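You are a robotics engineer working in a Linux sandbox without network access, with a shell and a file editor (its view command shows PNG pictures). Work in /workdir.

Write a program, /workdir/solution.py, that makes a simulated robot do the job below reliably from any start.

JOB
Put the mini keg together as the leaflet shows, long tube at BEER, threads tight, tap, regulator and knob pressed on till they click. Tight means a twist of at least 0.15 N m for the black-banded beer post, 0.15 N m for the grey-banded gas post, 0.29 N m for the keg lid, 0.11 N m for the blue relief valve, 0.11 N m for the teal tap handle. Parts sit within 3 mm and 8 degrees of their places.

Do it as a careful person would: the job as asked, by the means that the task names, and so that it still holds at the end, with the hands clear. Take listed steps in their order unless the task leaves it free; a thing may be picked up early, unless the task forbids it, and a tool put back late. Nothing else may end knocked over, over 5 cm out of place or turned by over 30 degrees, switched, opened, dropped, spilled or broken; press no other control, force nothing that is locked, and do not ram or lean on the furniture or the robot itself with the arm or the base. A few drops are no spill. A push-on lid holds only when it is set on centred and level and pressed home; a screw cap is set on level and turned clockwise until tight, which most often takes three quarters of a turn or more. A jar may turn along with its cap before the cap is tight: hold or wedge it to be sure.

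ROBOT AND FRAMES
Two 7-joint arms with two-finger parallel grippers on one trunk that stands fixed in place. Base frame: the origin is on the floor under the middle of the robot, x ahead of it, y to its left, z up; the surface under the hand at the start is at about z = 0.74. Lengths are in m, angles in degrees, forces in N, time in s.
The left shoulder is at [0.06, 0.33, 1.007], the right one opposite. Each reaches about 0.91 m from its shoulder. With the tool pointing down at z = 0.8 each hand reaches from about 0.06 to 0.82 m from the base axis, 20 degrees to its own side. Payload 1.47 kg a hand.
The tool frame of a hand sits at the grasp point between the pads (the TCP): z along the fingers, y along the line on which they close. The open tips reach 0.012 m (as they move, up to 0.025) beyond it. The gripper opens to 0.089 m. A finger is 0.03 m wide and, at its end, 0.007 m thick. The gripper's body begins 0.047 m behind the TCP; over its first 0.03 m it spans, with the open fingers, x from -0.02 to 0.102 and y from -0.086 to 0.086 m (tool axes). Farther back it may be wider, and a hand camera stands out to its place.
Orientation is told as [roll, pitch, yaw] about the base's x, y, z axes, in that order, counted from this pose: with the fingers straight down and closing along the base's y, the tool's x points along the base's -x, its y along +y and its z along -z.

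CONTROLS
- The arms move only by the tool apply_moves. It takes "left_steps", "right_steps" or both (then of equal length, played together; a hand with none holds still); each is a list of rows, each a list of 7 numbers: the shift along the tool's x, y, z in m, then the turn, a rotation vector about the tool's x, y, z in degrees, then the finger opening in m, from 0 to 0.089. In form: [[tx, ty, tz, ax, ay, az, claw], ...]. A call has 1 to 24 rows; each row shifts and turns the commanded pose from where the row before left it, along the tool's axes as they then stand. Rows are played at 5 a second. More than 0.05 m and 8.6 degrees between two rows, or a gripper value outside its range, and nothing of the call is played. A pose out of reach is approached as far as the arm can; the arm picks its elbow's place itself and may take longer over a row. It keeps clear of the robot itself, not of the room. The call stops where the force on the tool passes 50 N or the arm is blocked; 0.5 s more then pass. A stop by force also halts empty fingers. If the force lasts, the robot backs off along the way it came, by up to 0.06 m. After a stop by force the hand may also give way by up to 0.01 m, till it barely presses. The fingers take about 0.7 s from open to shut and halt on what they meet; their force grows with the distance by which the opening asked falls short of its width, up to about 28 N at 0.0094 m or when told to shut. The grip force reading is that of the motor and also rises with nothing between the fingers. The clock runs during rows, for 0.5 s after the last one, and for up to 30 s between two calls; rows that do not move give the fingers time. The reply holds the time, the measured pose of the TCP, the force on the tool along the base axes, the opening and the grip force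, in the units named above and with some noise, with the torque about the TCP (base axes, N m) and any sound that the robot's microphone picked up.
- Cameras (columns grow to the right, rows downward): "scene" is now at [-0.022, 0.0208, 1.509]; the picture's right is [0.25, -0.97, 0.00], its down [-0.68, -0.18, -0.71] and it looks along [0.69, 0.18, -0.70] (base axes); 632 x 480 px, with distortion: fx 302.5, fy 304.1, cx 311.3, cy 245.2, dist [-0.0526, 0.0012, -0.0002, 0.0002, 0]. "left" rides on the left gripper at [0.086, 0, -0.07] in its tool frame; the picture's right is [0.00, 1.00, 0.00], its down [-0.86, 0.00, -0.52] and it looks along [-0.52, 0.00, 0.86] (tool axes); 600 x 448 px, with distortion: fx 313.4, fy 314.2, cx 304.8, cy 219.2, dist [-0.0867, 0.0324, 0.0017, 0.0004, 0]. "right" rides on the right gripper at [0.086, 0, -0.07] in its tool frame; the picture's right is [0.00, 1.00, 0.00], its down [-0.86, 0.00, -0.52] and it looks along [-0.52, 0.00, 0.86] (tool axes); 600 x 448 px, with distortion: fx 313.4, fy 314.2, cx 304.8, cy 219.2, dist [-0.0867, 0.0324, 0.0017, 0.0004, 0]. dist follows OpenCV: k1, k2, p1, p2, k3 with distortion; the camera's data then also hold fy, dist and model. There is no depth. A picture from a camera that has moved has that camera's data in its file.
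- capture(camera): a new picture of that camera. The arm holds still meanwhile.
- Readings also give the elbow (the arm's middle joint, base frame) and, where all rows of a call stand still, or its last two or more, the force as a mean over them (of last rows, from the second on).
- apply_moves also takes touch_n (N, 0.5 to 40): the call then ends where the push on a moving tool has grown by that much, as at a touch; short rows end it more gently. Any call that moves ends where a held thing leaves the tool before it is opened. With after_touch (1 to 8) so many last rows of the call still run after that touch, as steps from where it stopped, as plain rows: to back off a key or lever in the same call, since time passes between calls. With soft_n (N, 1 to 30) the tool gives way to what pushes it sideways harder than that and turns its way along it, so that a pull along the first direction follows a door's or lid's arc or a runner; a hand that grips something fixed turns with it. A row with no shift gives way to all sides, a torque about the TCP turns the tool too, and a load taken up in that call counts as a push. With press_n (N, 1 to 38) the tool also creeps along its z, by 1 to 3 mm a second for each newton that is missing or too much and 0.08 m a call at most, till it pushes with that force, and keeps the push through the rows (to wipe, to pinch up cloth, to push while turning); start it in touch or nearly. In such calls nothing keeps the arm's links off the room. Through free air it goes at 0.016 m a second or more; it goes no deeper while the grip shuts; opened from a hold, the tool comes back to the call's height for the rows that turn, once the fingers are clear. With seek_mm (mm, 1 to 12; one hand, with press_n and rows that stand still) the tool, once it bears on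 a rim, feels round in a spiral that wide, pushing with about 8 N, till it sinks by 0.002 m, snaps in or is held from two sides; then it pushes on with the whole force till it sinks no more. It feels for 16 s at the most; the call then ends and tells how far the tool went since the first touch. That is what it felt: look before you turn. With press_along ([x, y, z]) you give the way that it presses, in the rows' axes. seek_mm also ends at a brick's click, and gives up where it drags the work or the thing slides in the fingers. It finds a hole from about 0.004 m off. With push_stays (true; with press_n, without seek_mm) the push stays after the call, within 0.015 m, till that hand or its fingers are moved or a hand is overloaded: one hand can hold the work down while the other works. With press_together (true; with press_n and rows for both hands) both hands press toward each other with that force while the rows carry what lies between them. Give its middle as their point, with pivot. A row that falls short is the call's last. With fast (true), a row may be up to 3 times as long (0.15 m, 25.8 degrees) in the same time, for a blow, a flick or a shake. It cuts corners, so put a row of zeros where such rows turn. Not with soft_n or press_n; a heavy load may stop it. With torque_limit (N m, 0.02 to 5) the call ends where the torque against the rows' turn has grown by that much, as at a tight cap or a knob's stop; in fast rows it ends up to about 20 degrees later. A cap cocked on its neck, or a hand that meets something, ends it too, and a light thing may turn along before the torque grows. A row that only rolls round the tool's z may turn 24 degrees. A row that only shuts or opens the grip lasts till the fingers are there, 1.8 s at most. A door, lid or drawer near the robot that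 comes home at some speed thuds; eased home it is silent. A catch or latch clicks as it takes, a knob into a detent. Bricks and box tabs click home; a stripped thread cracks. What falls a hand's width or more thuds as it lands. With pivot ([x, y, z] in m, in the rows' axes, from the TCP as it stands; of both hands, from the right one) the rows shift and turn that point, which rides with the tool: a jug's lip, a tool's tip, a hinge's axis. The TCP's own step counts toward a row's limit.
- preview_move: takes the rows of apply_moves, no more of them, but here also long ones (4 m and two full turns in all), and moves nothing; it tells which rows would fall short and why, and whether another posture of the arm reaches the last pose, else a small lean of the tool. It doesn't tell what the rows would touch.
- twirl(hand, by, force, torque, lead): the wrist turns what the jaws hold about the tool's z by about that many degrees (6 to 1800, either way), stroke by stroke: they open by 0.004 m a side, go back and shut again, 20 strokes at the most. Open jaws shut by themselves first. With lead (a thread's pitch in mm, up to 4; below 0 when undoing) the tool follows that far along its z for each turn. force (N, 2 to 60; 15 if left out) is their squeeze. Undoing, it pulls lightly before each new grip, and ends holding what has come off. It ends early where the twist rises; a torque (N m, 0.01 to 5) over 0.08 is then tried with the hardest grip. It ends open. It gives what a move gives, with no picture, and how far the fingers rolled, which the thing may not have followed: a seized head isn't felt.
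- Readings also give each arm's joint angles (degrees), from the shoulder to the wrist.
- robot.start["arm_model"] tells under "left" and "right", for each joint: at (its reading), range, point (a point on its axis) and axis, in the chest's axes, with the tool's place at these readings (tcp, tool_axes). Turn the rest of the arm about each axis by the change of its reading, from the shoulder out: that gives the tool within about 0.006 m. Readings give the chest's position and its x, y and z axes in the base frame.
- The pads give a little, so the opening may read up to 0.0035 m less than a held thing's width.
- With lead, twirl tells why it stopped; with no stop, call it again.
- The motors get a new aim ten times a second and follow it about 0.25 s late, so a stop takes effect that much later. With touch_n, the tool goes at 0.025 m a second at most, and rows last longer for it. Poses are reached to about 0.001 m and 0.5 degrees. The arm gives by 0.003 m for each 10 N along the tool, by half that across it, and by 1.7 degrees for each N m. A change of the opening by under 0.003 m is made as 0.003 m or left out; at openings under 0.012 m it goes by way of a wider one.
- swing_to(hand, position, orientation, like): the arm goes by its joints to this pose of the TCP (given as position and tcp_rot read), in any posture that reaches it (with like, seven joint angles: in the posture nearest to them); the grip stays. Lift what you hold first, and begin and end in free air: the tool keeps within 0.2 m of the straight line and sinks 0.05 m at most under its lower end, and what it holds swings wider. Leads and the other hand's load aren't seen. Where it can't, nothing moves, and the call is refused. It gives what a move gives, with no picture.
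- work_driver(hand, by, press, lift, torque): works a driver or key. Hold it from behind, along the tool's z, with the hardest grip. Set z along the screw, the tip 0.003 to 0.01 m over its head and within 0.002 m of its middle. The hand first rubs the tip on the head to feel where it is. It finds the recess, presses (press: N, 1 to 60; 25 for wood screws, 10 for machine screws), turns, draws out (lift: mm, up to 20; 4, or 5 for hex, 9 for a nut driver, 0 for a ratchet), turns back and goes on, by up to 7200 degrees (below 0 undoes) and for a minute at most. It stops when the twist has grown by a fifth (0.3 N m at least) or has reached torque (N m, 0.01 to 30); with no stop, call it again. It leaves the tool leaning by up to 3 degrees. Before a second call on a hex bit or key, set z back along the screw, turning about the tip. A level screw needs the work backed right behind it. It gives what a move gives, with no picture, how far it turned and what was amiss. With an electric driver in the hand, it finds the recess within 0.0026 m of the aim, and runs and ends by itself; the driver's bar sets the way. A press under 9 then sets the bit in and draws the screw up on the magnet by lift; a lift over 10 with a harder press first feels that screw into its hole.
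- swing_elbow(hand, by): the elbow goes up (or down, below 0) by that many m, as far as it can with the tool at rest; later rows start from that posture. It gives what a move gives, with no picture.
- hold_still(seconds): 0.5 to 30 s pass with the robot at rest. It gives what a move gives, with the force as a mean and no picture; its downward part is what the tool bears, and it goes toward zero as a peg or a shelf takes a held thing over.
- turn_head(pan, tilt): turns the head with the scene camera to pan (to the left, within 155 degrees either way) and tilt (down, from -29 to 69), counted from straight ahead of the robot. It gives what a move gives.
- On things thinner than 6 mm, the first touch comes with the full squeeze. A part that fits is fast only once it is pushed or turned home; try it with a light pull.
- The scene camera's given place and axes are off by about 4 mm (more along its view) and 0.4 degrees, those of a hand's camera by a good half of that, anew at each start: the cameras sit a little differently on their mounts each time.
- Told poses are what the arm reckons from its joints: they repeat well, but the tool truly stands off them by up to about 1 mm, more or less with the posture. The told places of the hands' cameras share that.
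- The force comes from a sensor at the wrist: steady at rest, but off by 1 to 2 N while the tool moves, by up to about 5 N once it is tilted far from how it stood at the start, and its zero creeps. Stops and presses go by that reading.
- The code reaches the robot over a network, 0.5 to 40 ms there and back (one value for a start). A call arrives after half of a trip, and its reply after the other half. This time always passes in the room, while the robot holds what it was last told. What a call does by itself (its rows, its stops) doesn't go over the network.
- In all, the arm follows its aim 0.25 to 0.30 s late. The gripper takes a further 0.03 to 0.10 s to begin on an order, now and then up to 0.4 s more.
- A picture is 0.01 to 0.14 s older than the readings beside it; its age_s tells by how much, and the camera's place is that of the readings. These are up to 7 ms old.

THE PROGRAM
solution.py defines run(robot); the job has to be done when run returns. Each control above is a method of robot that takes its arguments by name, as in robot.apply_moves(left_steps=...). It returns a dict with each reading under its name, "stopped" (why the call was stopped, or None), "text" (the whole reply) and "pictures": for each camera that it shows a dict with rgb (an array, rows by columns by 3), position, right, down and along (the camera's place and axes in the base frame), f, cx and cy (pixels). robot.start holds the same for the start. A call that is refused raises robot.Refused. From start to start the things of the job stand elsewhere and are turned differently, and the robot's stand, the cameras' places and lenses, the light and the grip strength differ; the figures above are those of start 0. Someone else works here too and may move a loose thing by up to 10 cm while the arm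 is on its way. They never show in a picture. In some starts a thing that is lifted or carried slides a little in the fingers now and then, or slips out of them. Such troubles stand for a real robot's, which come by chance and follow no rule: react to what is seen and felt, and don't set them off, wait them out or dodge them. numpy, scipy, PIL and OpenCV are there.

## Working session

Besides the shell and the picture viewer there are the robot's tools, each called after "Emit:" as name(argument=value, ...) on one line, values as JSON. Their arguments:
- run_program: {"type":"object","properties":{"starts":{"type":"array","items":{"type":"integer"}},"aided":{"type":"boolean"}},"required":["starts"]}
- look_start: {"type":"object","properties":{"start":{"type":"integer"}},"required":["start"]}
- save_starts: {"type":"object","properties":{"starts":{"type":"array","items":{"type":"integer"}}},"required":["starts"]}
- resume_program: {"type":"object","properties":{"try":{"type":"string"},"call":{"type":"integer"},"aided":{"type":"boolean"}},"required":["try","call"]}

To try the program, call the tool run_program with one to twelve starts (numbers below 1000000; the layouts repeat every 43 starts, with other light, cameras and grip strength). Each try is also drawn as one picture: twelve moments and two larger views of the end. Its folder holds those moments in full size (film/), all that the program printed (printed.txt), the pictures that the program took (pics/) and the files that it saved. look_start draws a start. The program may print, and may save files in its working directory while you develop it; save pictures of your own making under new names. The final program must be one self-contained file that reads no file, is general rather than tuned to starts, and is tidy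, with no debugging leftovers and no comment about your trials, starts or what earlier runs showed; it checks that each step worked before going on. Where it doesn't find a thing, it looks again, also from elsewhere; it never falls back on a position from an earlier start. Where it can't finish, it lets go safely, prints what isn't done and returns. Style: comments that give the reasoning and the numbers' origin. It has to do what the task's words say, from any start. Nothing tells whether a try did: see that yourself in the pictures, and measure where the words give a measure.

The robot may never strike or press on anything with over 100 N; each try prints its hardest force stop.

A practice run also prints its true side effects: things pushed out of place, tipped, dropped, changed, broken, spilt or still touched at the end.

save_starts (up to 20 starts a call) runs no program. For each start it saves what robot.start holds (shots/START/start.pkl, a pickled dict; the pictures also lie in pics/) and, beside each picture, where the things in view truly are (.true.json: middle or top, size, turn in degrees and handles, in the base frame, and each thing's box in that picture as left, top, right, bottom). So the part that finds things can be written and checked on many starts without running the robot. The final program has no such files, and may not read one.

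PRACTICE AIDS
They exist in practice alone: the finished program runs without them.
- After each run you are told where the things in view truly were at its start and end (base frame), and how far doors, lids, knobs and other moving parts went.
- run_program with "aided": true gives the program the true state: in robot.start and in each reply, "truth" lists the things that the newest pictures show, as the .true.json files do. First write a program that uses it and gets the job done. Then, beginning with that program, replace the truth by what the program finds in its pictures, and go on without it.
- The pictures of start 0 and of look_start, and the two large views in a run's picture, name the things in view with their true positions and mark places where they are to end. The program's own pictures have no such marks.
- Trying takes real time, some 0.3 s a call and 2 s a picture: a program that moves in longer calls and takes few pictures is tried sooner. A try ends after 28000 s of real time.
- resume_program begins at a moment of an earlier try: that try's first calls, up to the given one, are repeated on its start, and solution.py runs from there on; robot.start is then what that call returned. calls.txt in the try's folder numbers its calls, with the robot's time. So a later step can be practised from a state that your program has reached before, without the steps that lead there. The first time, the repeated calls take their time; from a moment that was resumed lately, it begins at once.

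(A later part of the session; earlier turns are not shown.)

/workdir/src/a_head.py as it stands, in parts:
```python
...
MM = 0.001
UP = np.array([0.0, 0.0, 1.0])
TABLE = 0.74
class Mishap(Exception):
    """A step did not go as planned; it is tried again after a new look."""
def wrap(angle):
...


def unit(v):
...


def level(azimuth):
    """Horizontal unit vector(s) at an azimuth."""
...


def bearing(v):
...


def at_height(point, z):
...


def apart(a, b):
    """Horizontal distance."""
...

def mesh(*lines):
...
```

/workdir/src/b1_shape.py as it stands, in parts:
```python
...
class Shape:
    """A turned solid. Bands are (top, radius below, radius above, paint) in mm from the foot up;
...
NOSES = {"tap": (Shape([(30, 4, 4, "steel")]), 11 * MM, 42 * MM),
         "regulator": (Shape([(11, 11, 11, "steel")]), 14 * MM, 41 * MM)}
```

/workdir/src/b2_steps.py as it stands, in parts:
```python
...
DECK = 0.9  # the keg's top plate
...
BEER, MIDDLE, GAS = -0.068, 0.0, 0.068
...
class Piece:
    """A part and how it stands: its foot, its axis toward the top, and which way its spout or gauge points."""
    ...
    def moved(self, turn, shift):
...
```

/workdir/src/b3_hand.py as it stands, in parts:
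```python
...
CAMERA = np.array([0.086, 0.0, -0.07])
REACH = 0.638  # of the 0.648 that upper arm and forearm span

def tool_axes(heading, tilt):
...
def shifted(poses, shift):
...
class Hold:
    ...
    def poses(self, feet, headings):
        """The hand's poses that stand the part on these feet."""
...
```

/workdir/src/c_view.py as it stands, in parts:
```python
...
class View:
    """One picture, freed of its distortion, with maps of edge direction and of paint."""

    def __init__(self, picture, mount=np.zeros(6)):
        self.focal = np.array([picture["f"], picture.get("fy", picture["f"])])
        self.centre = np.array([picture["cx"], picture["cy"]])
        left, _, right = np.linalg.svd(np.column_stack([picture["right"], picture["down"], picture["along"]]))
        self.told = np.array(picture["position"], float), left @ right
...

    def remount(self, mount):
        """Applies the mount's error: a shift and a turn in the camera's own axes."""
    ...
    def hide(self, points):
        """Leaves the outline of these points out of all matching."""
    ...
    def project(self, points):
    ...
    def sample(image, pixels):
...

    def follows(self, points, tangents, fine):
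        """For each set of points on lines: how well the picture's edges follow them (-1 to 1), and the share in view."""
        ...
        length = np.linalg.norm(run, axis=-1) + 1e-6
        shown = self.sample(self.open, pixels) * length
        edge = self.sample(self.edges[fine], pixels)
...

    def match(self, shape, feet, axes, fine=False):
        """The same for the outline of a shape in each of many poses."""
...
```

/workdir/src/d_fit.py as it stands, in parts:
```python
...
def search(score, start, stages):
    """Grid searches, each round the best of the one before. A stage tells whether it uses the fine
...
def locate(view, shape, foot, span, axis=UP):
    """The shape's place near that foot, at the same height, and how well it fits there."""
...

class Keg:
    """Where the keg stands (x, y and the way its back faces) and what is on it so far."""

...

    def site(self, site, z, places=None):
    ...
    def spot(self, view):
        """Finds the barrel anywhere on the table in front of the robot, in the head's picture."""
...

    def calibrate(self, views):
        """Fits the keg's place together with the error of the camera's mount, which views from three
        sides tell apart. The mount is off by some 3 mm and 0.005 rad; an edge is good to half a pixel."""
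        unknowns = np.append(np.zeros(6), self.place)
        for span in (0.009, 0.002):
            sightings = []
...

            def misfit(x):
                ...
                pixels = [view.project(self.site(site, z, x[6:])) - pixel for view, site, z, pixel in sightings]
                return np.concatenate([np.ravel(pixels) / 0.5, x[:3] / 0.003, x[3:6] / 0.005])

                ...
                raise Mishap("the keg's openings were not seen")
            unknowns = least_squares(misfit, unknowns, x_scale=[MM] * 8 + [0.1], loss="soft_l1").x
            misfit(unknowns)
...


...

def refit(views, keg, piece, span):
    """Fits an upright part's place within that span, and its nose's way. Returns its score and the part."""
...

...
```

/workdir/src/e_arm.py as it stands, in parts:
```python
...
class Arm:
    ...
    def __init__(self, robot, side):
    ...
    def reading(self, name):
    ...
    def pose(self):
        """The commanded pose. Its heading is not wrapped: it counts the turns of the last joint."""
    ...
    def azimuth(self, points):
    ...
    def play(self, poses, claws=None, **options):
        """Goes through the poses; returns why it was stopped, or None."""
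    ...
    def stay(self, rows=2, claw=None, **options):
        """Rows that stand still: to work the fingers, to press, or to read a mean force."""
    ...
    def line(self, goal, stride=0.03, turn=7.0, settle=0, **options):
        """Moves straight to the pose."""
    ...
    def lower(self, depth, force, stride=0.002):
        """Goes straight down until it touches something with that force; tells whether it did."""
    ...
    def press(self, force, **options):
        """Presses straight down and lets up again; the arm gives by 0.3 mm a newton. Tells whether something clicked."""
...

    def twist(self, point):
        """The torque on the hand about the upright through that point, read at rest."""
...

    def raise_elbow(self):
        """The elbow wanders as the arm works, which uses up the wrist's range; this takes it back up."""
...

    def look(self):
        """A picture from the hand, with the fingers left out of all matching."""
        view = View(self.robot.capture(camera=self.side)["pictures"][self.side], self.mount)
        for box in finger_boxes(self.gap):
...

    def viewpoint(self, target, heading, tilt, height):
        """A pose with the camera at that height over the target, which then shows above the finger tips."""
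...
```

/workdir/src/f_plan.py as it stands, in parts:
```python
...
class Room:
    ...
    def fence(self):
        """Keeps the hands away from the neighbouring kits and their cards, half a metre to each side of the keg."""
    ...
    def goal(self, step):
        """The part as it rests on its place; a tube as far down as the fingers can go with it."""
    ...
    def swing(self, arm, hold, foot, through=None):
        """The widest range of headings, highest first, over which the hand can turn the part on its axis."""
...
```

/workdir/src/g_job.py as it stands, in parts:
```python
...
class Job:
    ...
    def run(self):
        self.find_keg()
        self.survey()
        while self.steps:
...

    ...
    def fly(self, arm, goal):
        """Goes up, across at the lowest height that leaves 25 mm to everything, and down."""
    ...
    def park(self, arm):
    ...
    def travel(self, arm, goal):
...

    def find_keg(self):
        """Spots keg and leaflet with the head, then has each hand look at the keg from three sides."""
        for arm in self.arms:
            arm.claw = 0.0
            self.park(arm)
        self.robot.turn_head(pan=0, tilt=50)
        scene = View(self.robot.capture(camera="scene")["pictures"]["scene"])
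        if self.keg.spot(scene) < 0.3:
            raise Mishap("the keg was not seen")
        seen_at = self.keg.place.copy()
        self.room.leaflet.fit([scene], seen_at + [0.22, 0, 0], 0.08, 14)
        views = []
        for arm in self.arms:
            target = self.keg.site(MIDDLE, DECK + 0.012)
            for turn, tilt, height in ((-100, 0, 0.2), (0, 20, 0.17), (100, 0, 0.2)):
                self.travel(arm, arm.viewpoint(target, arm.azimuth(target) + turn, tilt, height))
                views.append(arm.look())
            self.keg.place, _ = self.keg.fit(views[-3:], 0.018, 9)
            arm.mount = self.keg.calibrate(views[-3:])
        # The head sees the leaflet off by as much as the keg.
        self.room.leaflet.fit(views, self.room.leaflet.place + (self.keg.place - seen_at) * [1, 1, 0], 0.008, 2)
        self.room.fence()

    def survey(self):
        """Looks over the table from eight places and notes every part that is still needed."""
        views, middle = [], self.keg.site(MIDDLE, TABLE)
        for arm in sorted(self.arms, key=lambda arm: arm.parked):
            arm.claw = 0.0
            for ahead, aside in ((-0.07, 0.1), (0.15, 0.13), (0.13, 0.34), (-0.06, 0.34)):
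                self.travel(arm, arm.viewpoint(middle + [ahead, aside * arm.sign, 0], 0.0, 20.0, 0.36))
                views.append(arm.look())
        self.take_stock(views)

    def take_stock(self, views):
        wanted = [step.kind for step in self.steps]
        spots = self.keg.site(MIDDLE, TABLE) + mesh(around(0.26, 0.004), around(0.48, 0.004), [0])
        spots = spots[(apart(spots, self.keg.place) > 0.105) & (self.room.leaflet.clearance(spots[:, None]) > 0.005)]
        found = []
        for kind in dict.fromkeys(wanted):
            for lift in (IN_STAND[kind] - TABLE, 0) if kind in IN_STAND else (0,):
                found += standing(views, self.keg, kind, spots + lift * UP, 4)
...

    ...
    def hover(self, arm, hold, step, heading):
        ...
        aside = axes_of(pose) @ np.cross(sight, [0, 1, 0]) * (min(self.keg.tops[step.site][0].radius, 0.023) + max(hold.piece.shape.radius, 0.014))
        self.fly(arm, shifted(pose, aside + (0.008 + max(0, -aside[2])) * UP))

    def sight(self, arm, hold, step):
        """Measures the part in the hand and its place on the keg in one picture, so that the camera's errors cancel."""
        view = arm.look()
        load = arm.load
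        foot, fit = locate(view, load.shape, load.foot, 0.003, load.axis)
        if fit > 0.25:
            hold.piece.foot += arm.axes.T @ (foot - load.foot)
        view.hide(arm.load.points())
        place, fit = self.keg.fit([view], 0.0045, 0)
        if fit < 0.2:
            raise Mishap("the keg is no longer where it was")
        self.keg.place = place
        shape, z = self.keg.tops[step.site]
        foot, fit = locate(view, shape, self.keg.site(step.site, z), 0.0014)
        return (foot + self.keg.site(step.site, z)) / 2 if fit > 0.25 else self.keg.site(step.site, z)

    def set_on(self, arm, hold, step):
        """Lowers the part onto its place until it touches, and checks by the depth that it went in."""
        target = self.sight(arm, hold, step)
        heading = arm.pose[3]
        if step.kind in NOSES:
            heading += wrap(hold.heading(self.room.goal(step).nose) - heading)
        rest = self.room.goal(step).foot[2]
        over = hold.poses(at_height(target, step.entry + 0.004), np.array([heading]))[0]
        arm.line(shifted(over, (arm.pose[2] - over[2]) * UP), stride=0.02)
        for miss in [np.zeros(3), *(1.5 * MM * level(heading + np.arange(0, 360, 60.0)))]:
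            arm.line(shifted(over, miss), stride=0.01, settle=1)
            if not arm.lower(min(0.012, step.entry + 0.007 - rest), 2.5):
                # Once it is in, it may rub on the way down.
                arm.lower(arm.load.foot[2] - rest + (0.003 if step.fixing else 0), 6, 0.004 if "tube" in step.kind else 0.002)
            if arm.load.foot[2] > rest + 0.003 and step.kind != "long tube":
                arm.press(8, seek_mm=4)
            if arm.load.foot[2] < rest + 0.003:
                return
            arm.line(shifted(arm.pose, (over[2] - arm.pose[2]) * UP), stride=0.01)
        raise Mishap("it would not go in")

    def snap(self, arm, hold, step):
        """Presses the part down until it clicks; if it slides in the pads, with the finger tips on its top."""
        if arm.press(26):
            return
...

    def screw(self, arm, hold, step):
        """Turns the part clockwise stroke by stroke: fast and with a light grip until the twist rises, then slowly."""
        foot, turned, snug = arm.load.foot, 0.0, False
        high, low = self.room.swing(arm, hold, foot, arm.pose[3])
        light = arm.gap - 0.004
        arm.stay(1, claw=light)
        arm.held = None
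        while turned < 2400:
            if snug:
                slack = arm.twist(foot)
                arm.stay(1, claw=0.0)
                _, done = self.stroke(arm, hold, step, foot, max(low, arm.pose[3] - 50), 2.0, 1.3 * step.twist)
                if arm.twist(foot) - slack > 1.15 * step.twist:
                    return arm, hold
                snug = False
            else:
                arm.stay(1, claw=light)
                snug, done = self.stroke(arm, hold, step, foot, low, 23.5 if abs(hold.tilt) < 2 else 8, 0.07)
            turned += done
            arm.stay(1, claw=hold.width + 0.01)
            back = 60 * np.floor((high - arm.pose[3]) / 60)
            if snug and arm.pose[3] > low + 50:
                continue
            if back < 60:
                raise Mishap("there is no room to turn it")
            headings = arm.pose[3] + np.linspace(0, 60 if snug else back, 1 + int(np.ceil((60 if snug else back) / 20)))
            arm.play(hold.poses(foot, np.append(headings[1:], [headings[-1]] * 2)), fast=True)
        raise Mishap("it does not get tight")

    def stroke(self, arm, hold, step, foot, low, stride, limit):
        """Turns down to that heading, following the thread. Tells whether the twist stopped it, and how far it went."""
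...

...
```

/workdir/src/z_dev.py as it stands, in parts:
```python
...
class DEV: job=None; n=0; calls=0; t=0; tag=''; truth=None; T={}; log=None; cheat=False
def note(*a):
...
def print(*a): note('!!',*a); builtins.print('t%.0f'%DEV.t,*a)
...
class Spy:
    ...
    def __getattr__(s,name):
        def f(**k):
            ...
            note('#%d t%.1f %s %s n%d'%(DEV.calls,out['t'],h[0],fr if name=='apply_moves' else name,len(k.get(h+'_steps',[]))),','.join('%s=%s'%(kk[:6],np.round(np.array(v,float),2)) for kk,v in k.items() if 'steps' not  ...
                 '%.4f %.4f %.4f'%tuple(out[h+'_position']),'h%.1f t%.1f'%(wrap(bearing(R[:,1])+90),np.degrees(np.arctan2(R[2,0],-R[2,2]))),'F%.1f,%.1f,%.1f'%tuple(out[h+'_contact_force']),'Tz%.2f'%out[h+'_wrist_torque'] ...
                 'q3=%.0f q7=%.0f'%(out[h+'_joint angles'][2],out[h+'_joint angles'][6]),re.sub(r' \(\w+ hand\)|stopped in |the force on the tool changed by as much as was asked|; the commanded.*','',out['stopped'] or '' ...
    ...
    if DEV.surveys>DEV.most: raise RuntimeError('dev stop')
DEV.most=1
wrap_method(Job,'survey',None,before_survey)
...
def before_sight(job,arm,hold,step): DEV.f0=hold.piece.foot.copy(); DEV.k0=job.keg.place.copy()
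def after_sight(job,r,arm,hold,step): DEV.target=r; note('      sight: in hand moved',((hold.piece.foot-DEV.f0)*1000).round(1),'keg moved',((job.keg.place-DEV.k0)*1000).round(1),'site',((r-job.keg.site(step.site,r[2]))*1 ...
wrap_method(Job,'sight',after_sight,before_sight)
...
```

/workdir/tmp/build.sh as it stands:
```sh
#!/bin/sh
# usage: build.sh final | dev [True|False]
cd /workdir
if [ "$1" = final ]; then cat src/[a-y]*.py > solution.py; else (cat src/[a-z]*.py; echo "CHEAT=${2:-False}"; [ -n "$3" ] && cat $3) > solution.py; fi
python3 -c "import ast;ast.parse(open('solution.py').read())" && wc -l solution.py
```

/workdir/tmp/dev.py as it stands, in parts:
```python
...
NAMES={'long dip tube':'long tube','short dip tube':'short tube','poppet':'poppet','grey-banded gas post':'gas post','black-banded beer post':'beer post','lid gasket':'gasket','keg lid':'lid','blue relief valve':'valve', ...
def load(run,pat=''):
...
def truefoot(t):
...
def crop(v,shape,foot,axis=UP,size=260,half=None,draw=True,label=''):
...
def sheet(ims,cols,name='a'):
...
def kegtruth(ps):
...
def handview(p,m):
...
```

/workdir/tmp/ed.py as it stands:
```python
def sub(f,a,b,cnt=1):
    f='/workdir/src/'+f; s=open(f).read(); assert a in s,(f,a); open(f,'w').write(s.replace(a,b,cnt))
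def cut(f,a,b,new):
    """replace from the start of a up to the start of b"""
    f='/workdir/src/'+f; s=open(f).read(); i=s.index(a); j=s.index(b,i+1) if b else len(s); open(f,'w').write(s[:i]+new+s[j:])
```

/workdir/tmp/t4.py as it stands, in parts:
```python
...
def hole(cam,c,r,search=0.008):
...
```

```bash
cd /workdir; python3 - <<'E'
exec(open('/workdir/tmp/ed.py').read())
# calibration with the finger tips
sub('c_view.py','''    def follows(self, points, tangents, fine):''','''    def follows(self, points, tangents, fine, hidden_too=False):''')
sub('c_view.py','''        shown = self.sample(self.open, pixels) * length''','''        shown = length if hidden_too else self.sample(self.open, pixels) * length''')
sub('d_fit.py','''    def calibrate(self, views):
        """Fits the keg's place together with the error of the camera's mount, which views from three
        sides tell apart. The mount is off by some 3 mm and 0.005 rad; an edge is good to half a pixel."""
        unknowns = np.append(np.zeros(6), self.place)
''','''    def calibrate(self, views, tip):
        """Fits the keg's place together with the error of the camera's mount, which views from three
        sides and the pixel of the shut fingers' tip tell apart. The mount is off by some 3 mm and
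        0.005 rad; the finger tip is good to half a pixel, the keg, through the arm's own errors, to one."""
        unknowns = np.append(np.zeros(6), self.place)
''')
sub('d_fit.py','''                return np.concatenate([np.ravel(pixels) / 0.5, x[:3] / 0.003, x[3:6] / 0.005])''','''                fingers = views[0].project(views[0].hand[0] + views[0].hand[1] @ SHUT_TIP) - tip
                return np.concatenate([np.ravel(pixels), fingers / 0.5, x[:3] / 0.003, x[3:6] / 0.005])''')
sub('d_fit.py','''x_scale=[MM] * 8 + [0.1], loss="soft_l1").x''','''x_scale=[MM] * 8 + [0.1], loss="soft_l1", f_scale=2).x''')
sub('d_fit.py','''class Keg:''','''def finger_tip(views):
    """The pixel at which the tip of the shut fingers shows, the same in all pictures of one hand."""
    points = SHUT_TIP + np.vstack([mesh([0], [-6.2, 6.2], np.arange(-13, 0, 2)), mesh([0], [-5.5, -4, -2.5, 2.5, 4, 5.5], [0])]) * MM
    tangents = np.array([[0, 0, 2]] * 14 + [[0, 2, 0]] * 6) * MM

    def score(shifts, fine):
        return sum(view.follows(view.hand[0] + (points + shifts[:, None]) @ view.hand[1].T, tangents @ view.hand[1].T, fine, True)[0]
                   for view in views)
    shift, _ = search(score, np.zeros(3), [(False, (0, 1), (0.007, 0.3 * MM), (0.011, 0.5 * MM)),
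                                           (True, (0, 1), (0.5 * MM, 0.05 * MM), (MM, 0.1 * MM))])
    return views[0].project(views[0].hand[0] + views[0].hand[1] @ (SHUT_TIP + shift))


class Keg:''')
sub('b3_hand.py','''REACH = 0.638''','''SHUT_TIP = np.array([0.015, 0.0, 0.0224])  # the middle of the shut fingers' front edge, as the camera sees it
REACH = 0.638''')
sub('c_view.py','''    def __init__(self, picture, mount=np.zeros(6)):
''','''    def __init__(self, picture, mount=np.zeros(6), hand=None):
        self.hand = hand  # position and axes of the tool that bears the camera
''')
sub('e_arm.py','''["pictures"][self.side], self.mount)''','''["pictures"][self.side], self.mount, (self.position, self.axes))''')
cut('g_job.py','    def find_keg(self','    def take_stock(self','''    def find_keg(self):
        """Spots the keg and the leaflet with the head, well enough to steer clear of them."""
        for arm in self.arms:
            arm.claw = 0.0
            self.park(arm)
        self.robot.turn_head(pan=0, tilt=50)
        scene = View(self.robot.capture(camera="scene")["pictures"]["scene"])
        if self.keg.spot(scene) < 0.3:
            raise Mishap("the keg was not seen")
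        self.room.leaflet.fit([scene], self.keg.place + [0.22, 0, 0], 0.08, 14)

    def first_look(self):
        """Each hand looks at the keg from three sides, which also tells how its camera sits, and over its half of the table."""
        seen_at, views = self.keg.place.copy(), []
        for arm in self.arms:
            target, close = self.keg.site(MIDDLE, DECK + 0.012), []
            for turn, tilt, height in ((-100, 0, 0.2), (100, 0, 0.2), (0, 20, 0.17)):
                self.travel(arm, arm.viewpoint(target, arm.azimuth(target) + turn, tilt, height))
                close.append(arm.look())
            self.keg.place, _ = self.keg.fit(close, 0.018, 9)
            wide = self.sweep(arm)
            arm.mount = self.keg.calibrate(close, finger_tip(wide))
            for view in wide:
                view.remount(arm.mount)
            views += close + wide
        # The head sees the leaflet off by as much as the keg.
        self.room.leaflet.fit(views, self.room.leaflet.place + (self.keg.place - seen_at) * [1, 1, 0], 0.008, 2)
        self.room.fence()
        self.take_stock(views)

    def sweep(self, arm):
        """Pictures of the arm's half of the table from four places."""
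        views, arm.claw = [], 0.0
        for ahead, aside in ((0.15, 0.13), (0.13, 0.34), (-0.04, 0.34), (-0.06, 0.1)):
            self.travel(arm, arm.viewpoint(self.keg.site(MIDDLE, TABLE) + [ahead, aside * arm.sign, 0], 0.0, 22.0, 0.38))
            views.append(arm.look())
        return views

    def survey(self):
        self.take_stock([view for arm in sorted(self.arms, key=lambda arm: arm.parked) for view in self.sweep(arm)])

''')
sub('g_job.py','''        self.find_keg()
        self.survey()''','''        self.find_keg()
        self.first_look()''')
sub('z_dev.py',"DEV.most=1","DEV.most=0")
cut('g_job.py','    def sight(self','    def snap(self','''    def sight(self, arm, hold, step):
        """Measures the part in the hand and its place on the keg in one picture, so that the camera's errors cancel."""
        view = arm.look()
        arm.held = hold.piece = in_hand(view, hold.piece)
        view.hide(arm.load.points())
        place, fit = self.keg.fit([view], 0.0045, 0)
        if fit < 0.2:
            raise Mishap("the keg is no longer where it was")
        self.keg.place = place
        shape, z = self.keg.tops[step.site]
        foot, fit = locate(view, shape, self.keg.site(step.site, z), 0.0014)
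        return (foot + self.keg.site(step.site, z)) / 2 if fit > 0.25 else self.keg.site(step.site, z)

    def set_on(self, arm, hold, step):
        """Lowers the part onto its place until it touches, and checks by the depth that it went in."""
        target = self.sight(arm, hold, step)
        heading = arm.pose[3]
        if step.kind in NOSES:
            heading += wrap(hold.heading(self.room.goal(step).nose) - heading)
        rest = self.room.goal(step).foot[2]
        over = hold.poses(at_height(target, step.entry + 0.004), np.array([heading]))[0]
        arm.line(shifted(over, (arm.pose[2] - over[2]) * UP), stride=0.02)
        for miss in [np.zeros(3), *(2 * MM * level(heading + np.arange(0, 360, 60.0)))]:
            arm.line(shifted(over, miss), stride=0.01, settle=1)
            if step.kind == "long tube":
                # Too long a lever to push or feel round with. Once its tip is in, it goes down along its own axis.
                if not arm.lower(0.012, 3):
                    axis = arm.load.axis
                    arm.line(shifted(arm.pose, axis * (rest - arm.load.foot[2]) / axis[2]), 0.005, touch_n=8)
            else:
                # A push slides it in over the chamfers; from farther off it has to feel for the hole.
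                arm.lower(step.entry + 0.004 - rest + (0.004 if step.fixing else 0.001), 7)
                if arm.load.foot[2] > rest + 0.003:
                    arm.press(8, seek_mm=4)
            if arm.load.foot[2] < rest + 0.003:
                return
            arm.line(shifted(arm.pose, (over[2] - arm.pose[2]) * UP), stride=0.01)
        raise Mishap("it would not go in")

''')
sub('d_fit.py','''def refit(views''','''def in_hand(view, held):
    """The held part as the picture shows it, in the tool frame. The pads keep it in their middle, but it
    can sit elsewhere along them, and a tube, which hangs by its thin flange, can lean either way."""
    position, axes = view.hand
    along, top = unit(np.cross(held.axis, [0, 1, 0])), held.foot + held.axis * held.shape.height
    lean = 7 if "tube" in held.kind else 0

    def posed(x):
        axis = Rotation.from_rotvec(np.outer(x[:, 1], along) + np.outer(x[:, 2], [0, 1, 0]), degrees=True).apply(held.axis)
        return top + np.outer(x[:, 0], along) - axis * held.shape.height, axis

    def score(x, fine):
        feet, axis = posed(x)
        fit, seen = view.match(held.shape, position + feet @ axes.T, axis @ axes.T, fine)
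        return fit * np.minimum(seen / 0.6, 1) - 0.02 * (x[:, 0] / 0.003) ** 2 - 0.005 * ((x[:, 1:] / 3) ** 2).sum(1)
    best, fit = search(score, np.zeros(3), [(False, (0.004, 0.5 * MM), (lean, 0.4), (lean, 0.4)),
                                            (True, (0.5 * MM, 0.1 * MM), (lean / 14, 0.1), (lean / 14, 0.1))])
    feet, axis = posed(best[None])
    return Piece(held.kind, feet[0], axis[0], held.nose) if fit > 0.2 else held


def refit(views''')
cut('g_job.py','    def screw(self','    def stroke(self','''    def screw(self, arm, hold, step):
        """Turns the part clockwise stroke by stroke: fast and with a light grip until the twist rises, then slowly."""
        foot, turned, snug = arm.load.foot, 0.0, False
        high, low = self.room.swing(arm, hold, foot, arm.pose[3])
        light, wide = arm.gap - 0.004, arm.gap + 0.01
        arm.held = None
        while turned < 2400:
            if arm.pose[3] < low + 30 and turned:
                arm.stay(1, claw=wide)
                back = high - arm.pose[3]
                back -= back % 60 if "post" in step.kind else 0  # by whole flats of the hexagon
                if back < 30:
                    raise Mishap("there is no room to turn it")
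                headings = arm.pose[3] + np.linspace(0, back, 1 + int(np.ceil(back / 20)))
                arm.play(hold.poses(foot, np.append(headings[1:], [headings[-1]] * 2)), fast=True)
            if snug:
                slack = arm.twist(foot, wide)
                needed = max(1.3 * step.twist - abs(arm.twist(foot, 0.0) - slack), 0.03)
                _, done = self.stroke(arm, hold, step, foot, max(low, arm.pose[3] - 48), 2.0, needed)
                if abs(arm.twist(foot, 0.0) - slack) > 1.2 * step.twist:
                    return arm, hold
                snug = done < 20
            else:
                arm.stay(1, claw=light)
                snug, done = self.stroke(arm, hold, step, foot, low, 23.5 if abs(hold.tilt) < 2 else 12, 0.07)
            turned += max(done, 10)
        raise Mishap("it does not get tight")

''')
cut('e_arm.py','    def twist(self','    def raise_elbow(self','''    def twist(self, point, claw):
        """The torque on the hand about the upright through that point, read at rest with that opening."""
        if claw != self.claw:
            self.stay(1, claw)
        self.stay(3)
        return (self.reading("wrist_torque") + np.cross(self.position - point, self.reading("contact_force")))[2]

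''')
sub('z_dev.py',"'Tz%.2f'%out[h+'_wrist_torque'][2]","'T%.2f,%.2f,%.2f'%tuple(out[h+'_wrist_torque']) if fr in('twist','press','stroke') else ''")
sub('z_dev.py',"note('      sight: in hand moved',((hold.piece.foot-DEV.f0)*1000).round(1),","note('      sight: in hand moved',((hold.piece.foot-DEV.f0)*1000).round(1),'lean %.1f %.1f'%(hold.tilt-arm.pose[4],np.degrees(hold.piece.axis[1])),")
E
sed -i 's/v=View(p,m); r=p\[.read.\]; h=p\[.cam.\]; R=frame_of(r\[h+._tcp_rot.\])$/&; v.hand=(np.array(r[h+"_position"]),R)/' tmp/dev.py; grep -n "v.hand" tmp/dev.py
cat > tmp/t24.py <<'E'
exec(open('/workdir/tmp/dev.py').read())
for run in sorted(glob.glob('runs/015*'))+['runs/021_start14','runs/022_start14','runs/022_start0']:
    ps=load(run[5:]); k=kegtruth(ps)
    for side in('left','right'):
        q=[p for p in ps if p['cam']==side and p['read'][side+'_finger_gap']<0.001][:7]
        keg=Keg(); keg.place[:2]=k[:2]; vs=[handview(p,np.zeros(6)) for p in q]
        tip=finger_tip(vs[3:]); m=keg.calibrate(vs[:3],tip); v=vs[0]
        res=[(locate(v,s,keg.site(si,z),0.002)[0]-keg.site(si,z))[:2]*1000 for v in vs[:3] for si,(s,z) in keg.tops.items()]
        print(run[5:],side,tip.round(1),'m',(m*1000).round(1),'tip res',(v.project(v.hand[0]+v.hand[1]@SHUT_TIP)-tip).round(1),'keg',((keg.place-k)[:2]*1000).round(1),'rms %.2f'%np.std(res))
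    if run[5:8]=='022':
        p=[p for p in ps if p['no']=='017'][0]; v=handview(p,m if p['cam']==side else None) if 0 else None
E
python3 tmp/t24.py 2>&1 | tail -24
```

```text
56:    v=View(p,m); r=p['read']; h=p['cam']; R=frame_of(r[h+'_tcp_rot']); v.hand=(np.array(r[h+"_position"]),R)
015_start0 left [305.1 257.1] m [-1.1 -2.2  3.5 -7.3  4.2  2.4] tip res [-0.1 -0.4] keg [0.6 0.2] rms 0.36
015_start0 right [306.1 255. ] m [ -0.3  -3.2   2.1 -13.7  -0.6   2.1] tip res [ 0.2 -0.8] keg [ 0.9 -0.5] rms 0.46
015_start11 left [307.8 251.3] m [-2.   0.7 -2.  -0.7  2.3  0.8] tip res [-0.   0.2] keg [-0.5 -0.7] rms 0.36
015_start11 right [306.4 255.7] m [ 0.7 -0.4  1.5  5.  -3.4  1.4] tip res [0.2 0.2] keg [-1.3  0.9] rms 0.27
015_start19 left [304.3 246.1] m [-0.6  1.3 -3.2 -6.8  3.8  2.4] tip res [-0.  -0.1] keg [0.2 1.5] rms 0.35
015_start19 right [299.9 254.5] m [ 0.6 -0.5 -0.2 -0.2  4.5  2.9] tip res [-0.2  0.2] keg [0.6 2. ] rms 0.27
015_start2 left [307.1 256.4] m [ 0.  -2.2 -1.1 -5.7 -4.2 -1. ] tip res [ 0.1 -0.4] keg [0.8 1. ] rms 0.29
015_start2 right [303.8 251.9] m [-1.8 -1.6 -1.6 -5.8 11.6  6. ] tip res [-0.5 -0.4] keg [2.  0.9] rms 0.26
015_start21 left [311.3 250.7] m [-3.   0.4  0.3 -3.2  2.5  2.5] tip res [-0.2 -0.1] keg [0.6 0.9] rms 0.21
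015_start21 right [301.9 250.4] m [-0.8 -0.2 -2.5 -3.3  7.1  4.4] tip res [-0.4  0. ] keg [0.3 1.6] rms 0.33
015_start26 left [304.8 251.6] m [-1.9 -0.3 -1.9 -4.5  8.7  3.2] tip res [-0.4 -0.4] keg [-0.6  1.9] rms 0.29
015_start26 right [304.2 250.1] m [ 0.4  2.2 -0.4  6.2 -4.3 -0.7] tip res [0.2 0.9] keg [-1.  2.] rms 0.52
015_start27 left [304.5 255.9] m [-1.3 -1.1 -2.8  1.3  5.   2.5] tip res [-0.2  0. ] keg [-0.3  1.8] rms 0.28
015_start27 right [309.9 251.7] m [-1.   0.9 -1.8  1.9 -3.3 -2.1] tip res [0.1 0.2] keg [-0.9  1.5] rms 0.22
Traceback (most recent call last):
  File "/workdir/tmp/t24.py", line 6, in <module>
    keg=Keg(); keg.place[:2]=k[:2]; vs=[handview(p,np.zeros(6)) for p in q]
                             ~^^^^
TypeError: 'NoneType' object is not subscriptable
```

```bash
cd /workdir; cat > tmp/t25.py <<'E'
exec(open('/workdir/tmp/dev.py').read())
ims=[]
for run in ['021_start14','022_start14','022_start0']:
    ps=load(run); k=kegtruth(ps); side='left'
    q=[p for p in ps if p['cam']==side and p['read'][side+'_finger_gap']<0.001][:7]
    keg=Keg(); keg.place[:2]=k[:2]; vs=[handview(p,np.zeros(6)) for p in q]
    m=keg.calibrate(vs[:3],finger_tip(vs[3:]))
    for p in load(run,'sight'):
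        v=handview(p,m); h=Piece(*p['held']); t0=time.time(); g=in_hand(v,h); L=g.moved(v.hand[1],v.hand[0])
        t=[t for t in p['truth'] if NAMES.get(t['name'])==h.kind and np.linalg.norm(t['centre']-L.middle)<0.02][0]
        print(run,p['tag'],((g.foot-h.foot)*1000).round(1),'lean %.1f'%np.degrees(np.arccos(L.axis[2])),t['tilt'],'err',(v.hand[1].T@(t['centre']-L.middle)*1000).round(1),g is h,'%.1fs'%(time.time()-t0))
        ims.append(crop(v,L.shape,L.foot,L.axis,size=230,label=p['no']))
sheet(ims,5)
E
python3 tmp/t25.py; tmp/build.sh dev True
```

```text
021_start14 sight long tube [ 0.  -0.8 -0. ] lean 0.6 0 err [0.8 1.1 0.2] False 0.3s
021_start14 sight short tube [-0.7 -1.  -0.2] lean 2.7 1 err [1.1 1.3 0.4] False 0.3s
021_start14 sight poppet [0. 0. 0.] lean 0.4 0 err [1.5 1.  0.7] True 0.0s
021_start14 sight poppet [0. 0. 0.] lean 0.1 1 err [2.  0.5 0.1] True 0.0s
022_start14 sight long tube [-0.8 -0.3 -0.1] lean 0.4 1 err [0.9 1.2 0.1] False 0.3s
022_start14 sight short tube [-1.  -0.6 -0.2] lean 1.7 1 err [ 0.8  0.5 -0.2] False 0.2s
022_start14 sight poppet [0. 0. 0.] lean 0.2 0 err [ 1.1  0.1 -0.4] True 0.0s
022_start14 sight poppet [0. 0. 0.] lean 0.0 0 err [ 2.4  0.3 -0.4] True 0.0s
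022_start14 sight gas post [-0.2  0.  -0. ] lean 0.3 0 err [-0.3 -0.1 -0. ] False 0.0s
022_start0 sight long tube [-14.3  -2.8  -3.2] lean 5.6 3 err [ 6.8 -2.2  1.1] False 0.2s
1443 solution.py
```

View /workdir/tmp/a.png

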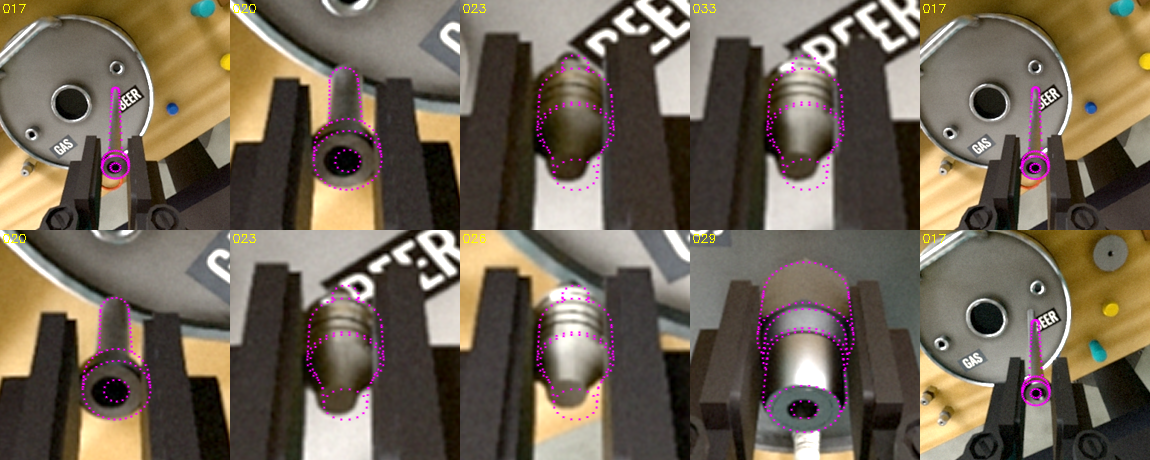

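```bash
cd /workdir; cat > tmp/t26.py <<'E'
exec(open('/workdir/tmp/dev.py').read())
ims=[]
for run in ['021_start14','022_start14']:
    ps=load(run); k=kegtruth(ps); side='left'
    q=[p for p in ps if p['cam']==side and p['read'][side+'_finger_gap']<0.001][:7]
    keg=Keg(); keg.place[:2]=k[:2]; vs=[handview(p,np.zeros(6)) for p in q]
    m=keg.calibrate(vs[:3],finger_tip(vs[3:]))
    for p in load(run,'take|check poppet'):
        v=handview(p,m); kind=p['tag'].split(' ',1)[1]
        t=min([t for t in p['truth'] if NAMES.get(t['name'])==kind],key=lambda t:np.linalg.norm(t['centre']-v.hand[0])); f=truefoot(t)
        s,g=refit([v],keg,Piece(kind,f),0.006); g2,fit=locate(v,g.shape,f,0.004); A=tool_axes(bearing(v.hand[1][:,1])+90,0.)
        print(run,p['tag'],'refit',(A.T@(g.foot-f)*1000).round(1)[:2],'%.2f'%s,'locate',(A.T@(g2-f)*1000).round(1)[:2],'%.2f'%fit)
        if kind=='poppet': ims+=[crop(v,g.shape,f,size=260,label=p['no']+' true'),crop(v,g.shape,f,size=260,draw=False)]
sheet(ims,6)
E
python3 tmp/t26.py
```

```text
021_start14 take long tube refit [-0.3 -1.5] 0.47 locate [ 0.3 -1.2] 0.47
021_start14 take short tube refit [-0.9 -1.3] 0.38 locate [-1.  -1.7] 0.42
021_start14 take poppet refit [-1. -2.] 0.34 locate [-1.  -2.4] 0.39
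021_start14 take poppet refit [-1.4 -0.7] 0.36 locate [-0.8 -1.3] 0.39
022_start14 take long tube refit [-0.3 -1.5] 0.48 locate [ 0.4 -1.4] 0.49
022_start14 take short tube refit [-0.9 -1.3] 0.40 locate [-1.2 -1.5] 0.43
022_start14 take poppet refit [-0.7 -2.1] 0.37 locate [-0.6 -2.4] 0.41
022_start14 check poppet refit [-0.3 -1.5] 0.35 locate [-0.9 -1.8] 0.33
022_start14 take poppet refit [-1.3 -0.9] 0.36 locate [-1.  -1.7] 0.41
022_start14 check poppet refit [-0.7 -1.2] 0.31 locate [-0.5 -1.9] 0.29
022_start14 take gas post refit [ 1.2 -1. ] 0.50 locate [ 1.4 -0.8] 0.51
```

View /workdir/tmp/a.png

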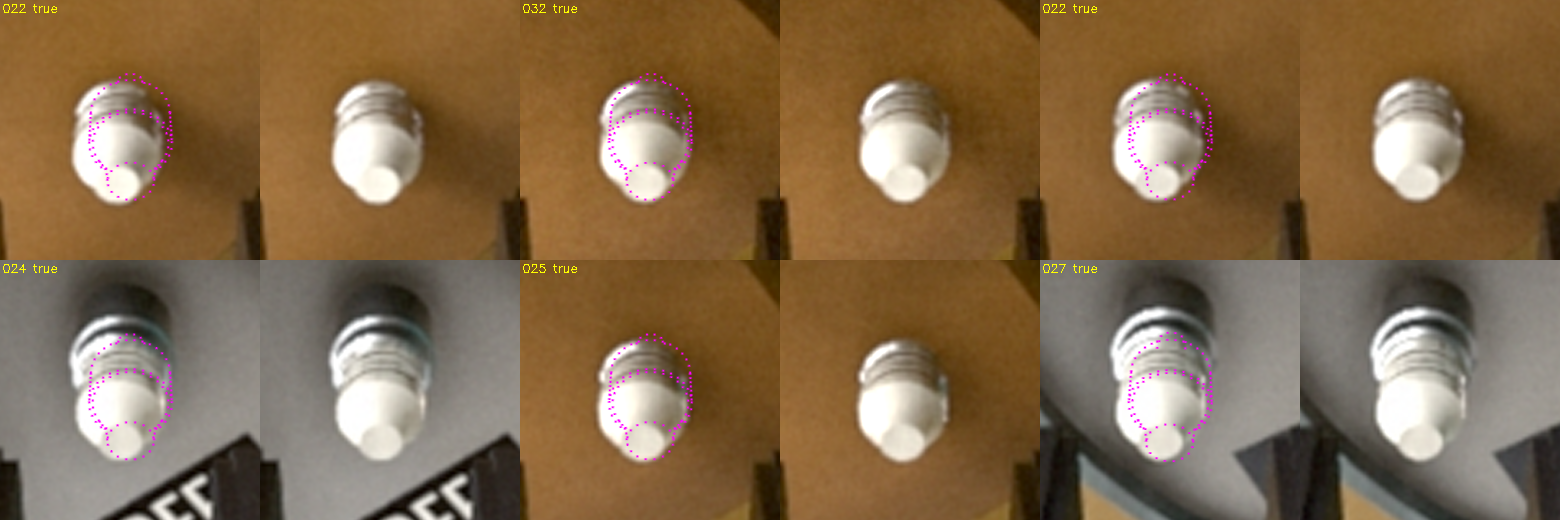

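```bash
cd /workdir; python3 - <<'E'
exec(open('/workdir/tmp/ed.py').read())
sub('d_fit.py','''        fit, seen = view.match(held.shape, position + feet @ axes.T, axis @ axes.T, fine)
        return fit * np.minimum(seen / 0.6, 1) - 0.02 * (x[:, 0] / 0.003) ** 2 - 0.005 * ((x[:, 1:] / 3) ** 2).sum(1)''','''        feet = position + feet @ axes.T
        fit, seen = view.match(held.shape, feet, axis @ axes.T, fine)
        if lean:  # a tube's end is little of its outline, but it alone tells the lean toward the camera
            out = level(np.linspace(-60, 60, 7)) @ [unit(along * along[0]), [0, 1, 0], [0, 0, 0]] @ axes.T
            fit += 0.3 * view.follows(feet[:, None] + 3.8 * MM * out, np.cross(axes @ held.axis, out) * MM, fine)[0]
        return fit * np.minimum(seen / 0.6, 1) - 0.02 * (x[:, 0] / 0.003) ** 2 - 0.002 * x[:, 2] ** 2''')
sub('g_job.py','''        self.fly(arm, shifted(pose, aside + (0.008''','''        if step.kind == "long tube":  # its end has to show against bare steel: behind the port, away from the labels
            aside = 0.022 * level(heading + 90)
            aside *= np.sign(aside @ (self.keg.site(MIDDLE, 0) + 0.07 * level(self.keg.place[2]) - pose[:3]))
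        self.fly(arm, shifted(pose, aside + (0.008''')
E
cat > tmp/t27.py <<'E'
exec(open('/workdir/tmp/dev.py').read())
data=[]
for run in ['021_start14','022_start14']:
    ps=load(run); m=ps[-1]['mount']
    for p in load(run,'take poppet'):
        v=handview(p,m); t=min([t for t in p['truth'] if t['name']=='poppet'],key=lambda t:np.linalg.norm(t['centre']-v.hand[0])); data.append((v,truefoot(t)))
def sc(b):
    S=Shape(b); return np.mean([locate(v,S,f,0.004)[1] for v,f in data])
print(sc([(8, 2.3, 2.3, "white"), (16, 6, 6, "white"), (21, 5.5, 3.5, "white"), (25, 3.5, 3.2, "white")]))
x=np.array([5.6,17,6.2,19,2.7]); mk=lambda x:[(8,2.3,2.3,'white'),(x[1],x[0],x[0],'white'),(x[3],x[2],x[2],'white'),(25,x[2],x[4],'white')]
b=sc(mk(x))
for it in range(3):
    for i,d in enumerate((0.3,1,0.3,1,0.3)):
        for s in(-1,1):
            y=x.copy(); y[i]+=s*d
            if y[1]<y[3]:
                c=sc(mk(y))
                if c>b: b,x=c,y
    print(b,x)
E
python3 tmp/t27.py; python3 tmp/t25.py | grep tube
```

```text
0.39988934179362456
0.5076838590836869 [ 5.9 16.   6.2 20.   3. ]
0.5641771766123627 [ 6.2 16.   6.2 19.   3. ]
0.6003660187155406 [ 6.5 17.   6.2 19.   3. ]
021_start14 sight long tube [0.6 0.3 0.1] lean 0.1 0 err [0.6 0.6 0.2] False 0.3s
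021_start14 sight short tube [0.3 0.  0. ] lean 0.5 1 err [0.7 0.8 0.3] False 0.2s
022_start14 sight long tube [0.3 1.  0.1] lean 0.4 1 err [ 0.4  0.5 -0. ] False 0.2s
022_start14 sight short tube [-1.3  3.6 -0.4] lean 6.0 1 err [ 1.  -1.6 -0.1] False 0.2s
022_start0 sight long tube [-1.8 -8.1 -0.6] lean 3.4 3 err [ 0.4  0.5 -0.2] False 0.2s
```

```bash
cd /workdir; python3 - <<'E'
exec(open('/workdir/tmp/ed.py').read())
sub('b1_shape.py','''[(8, 2.3, 2.3, "white"), (16, 6, 6, "white"), (21, 5.5, 3.5, "white"), (25, 3.5, 3.2, "white")]''','''[(8, 2.3, 2.3, "white"), (17, 6.4, 6.4, "steel"), (19, 6.2, 6.2, "white"), (25, 6.2, 3, "white")]''')
sub('d_fit.py','''lean = 7 if "tube" in held.kind else 0''','''lean = 7 if held.kind == "long tube" else 0''')
sub('d_fit.py','''and a tube, which hangs by its thin flange, can lean either way."""''','''and the long tube, which hangs by its thin flange, can lean either way."""''')
E
tmp/build.sh dev True
```

```text
1450 solution.py
```

Emit:
run_program(starts=[14,0], aided=true)

```text
start 14: the program ran to its end; ended at 754 s after 430 calls; force stops 0; side effects: none; picture: runs/023_start14/film.png
truly, at the start (base frame, m): long dip tube middle [0.587, 0.328, 0.82], turned -83.0 degrees; poppet middle [0.598, 0.232, 0.772], turned -83.0 degrees; short dip tube middle [0.692, 0.116, 0.759], turned -83.0 degrees; poppet middle [0.604, 0.185, 0.772], turned -83.0 degrees; lid gasket middle [0.341, 0.116, 0.743], turned -62.0 degrees; black-banded beer post middle [0.717, 0.289, 0.76], turned -95.0 degrees; black beer tap middle [0.637, -0.17, 0.772], turned 125.0 degrees; grey-banded gas post middle [0.479, 0.225, 0.76], turned -138.0 degrees; grey gas regulator middle [0.671, -0.253, 0.772], turned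 -4.0 degrees; keg lid middle [0.588, -0.285, 0.749], turned -3.0 degrees; blue relief valve middle [0.401, -0.086, 0.75], turned 3.0 degrees; teal tap handle middle [0.521, -0.216, 0.767], turned -141.0 degrees; yellow pressure knob middle [0.411, -0.217, 0.747], turned 26.0 degrees; valve rest middle [0.52, -0.27, 0.745], turned -90.0 degrees; mini keg middle [0.55, 0.0, 0.843], turned -90.0 degrees; worn washer middle [0.41, -0.5, 0.744], turned -90.0 degrees
truly, at the end (base frame, m): lid gasket middle [0.551, -0.001, 0.903], turned -68.0 degrees; black-banded beer post middle [0.55, -0.069, 0.92], turned -110.0 degrees; black beer tap middle [0.533, -0.07, 0.959], turned -87.0 degrees; grey-banded gas post middle [0.553, 0.067, 0.92], turned -114.0 degrees; grey gas regulator middle [0.549, 0.067, 0.958], turned -92.0 degrees; keg lid middle [0.551, -0.001, 0.915], turned -19.0 degrees; blue relief valve middle [0.551, -0.001, 0.929], turned -12.0 degrees; teal tap handle middle [0.607, 0.029, 0.912], turned -176.0 degrees; yellow pressure knob middle [0.411, -0.217, 0.747], turned 26.0 degrees; mini keg middle [0.551, -0.001, 0.843], turned -92.0 degrees; leaflet middle [0.861, 0.025, 0.973], turned -92.0 degrees; blue hose plug middle [0.361, 0.599, 0.748], turned 0.0 degrees; blue hose plug middle [0.429, 0.599, 0.748], turned 0.0 degrees; blue gas hose middle [0.395, 0.509, 0.744]; red hose plug middle [0.476, 0.599, 0.748], turned 0.0 degrees; valve rest middle [0.52, -0.27, 0.745], turned -90.0 degrees
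t752 handle: it does not get tight
dev stop
real 1053 cpu 19

start 0: the program ran to its end; ended at 821 s after 512 calls; force stops 0; side effects: none; picture: runs/023_start0/film.png
truly, at the start (base frame, m): long dip tube middle [0.631, 0.422, 0.82], turned -68.0 degrees; poppet middle [0.684, 0.288, 0.772], turned -68.0 degrees; lid gasket middle [0.481, 0.47, 0.743], turned -91.0 degrees; black-banded beer post middle [0.494, 0.362, 0.76], turned 5.0 degrees; black beer tap middle [0.675, -0.124, 0.772], turned 134.0 degrees; grey-banded gas post middle [0.434, 0.365, 0.76], turned -41.0 degrees; grey gas regulator middle [0.647, -0.247, 0.772], turned 47.0 degrees; keg lid middle [0.564, -0.087, 0.749], turned 41.0 degrees; blue relief valve middle [0.448, 0.083, 0.75], turned -118.0 degrees; teal tap handle middle [0.417, 0.008, 0.767], turned -8.0 degrees; yellow pressure knob middle [0.472, -0.049, 0.747], turned 163.0 degrees; valve rest middle [0.57, -0.17, 0.745], turned -90.0 degrees; mini keg middle [0.6, 0.1, 0.843], turned -90.0 degrees; blue hose plug middle [0.411, 0.699, 0.748], turned 0.0 degrees; blue gas hose middle [0.445, 0.609, 0.744]; worn washer middle [0.46, -0.4, 0.744], turned -90.0 degrees
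truly, at the end (base frame, m): lid gasket middle [0.6, 0.101, 0.903], turned -91.0 degrees; black-banded beer post middle [0.6, 0.033, 0.92], turned 11.0 degrees; black beer tap middle [0.584, 0.033, 0.959], turned -88.0 degrees; grey-banded gas post middle [0.599, 0.169, 0.92], turned 11.0 degrees; grey gas regulator middle [0.594, 0.169, 0.958], turned -89.0 degrees; keg lid middle [0.6, 0.101, 0.915], turned 15.0 degrees; blue relief valve middle [0.6, 0.101, 0.929], turned 16.0 degrees; teal tap handle middle [0.6, 0.033, 1.006], turned -116.0 degrees; yellow pressure knob middle [0.599, 0.169, 0.986], turned 165.0 degrees; blue gas hose middle [0.445, 0.609, 0.744]; blue hose plug middle [0.411, 0.699, 0.748], turned 0.0 degrees; knurled bonnet middle [0.46, -0.5, 0.75], turned 90.0 degrees; blue hose plug middle [0.479, 0.699, 0.748], turned 0.0 degrees; red hose plug middle [0.526, 0.699, 0.748], turned 0.0 degrees; worn washer middle [0.46, -0.4, 0.744], turned -90.0 degrees; red gas hose middle [0.56, 0.609, 0.744]
t671 BAD CONFIRM regulator
real 1197 cpu 19
```

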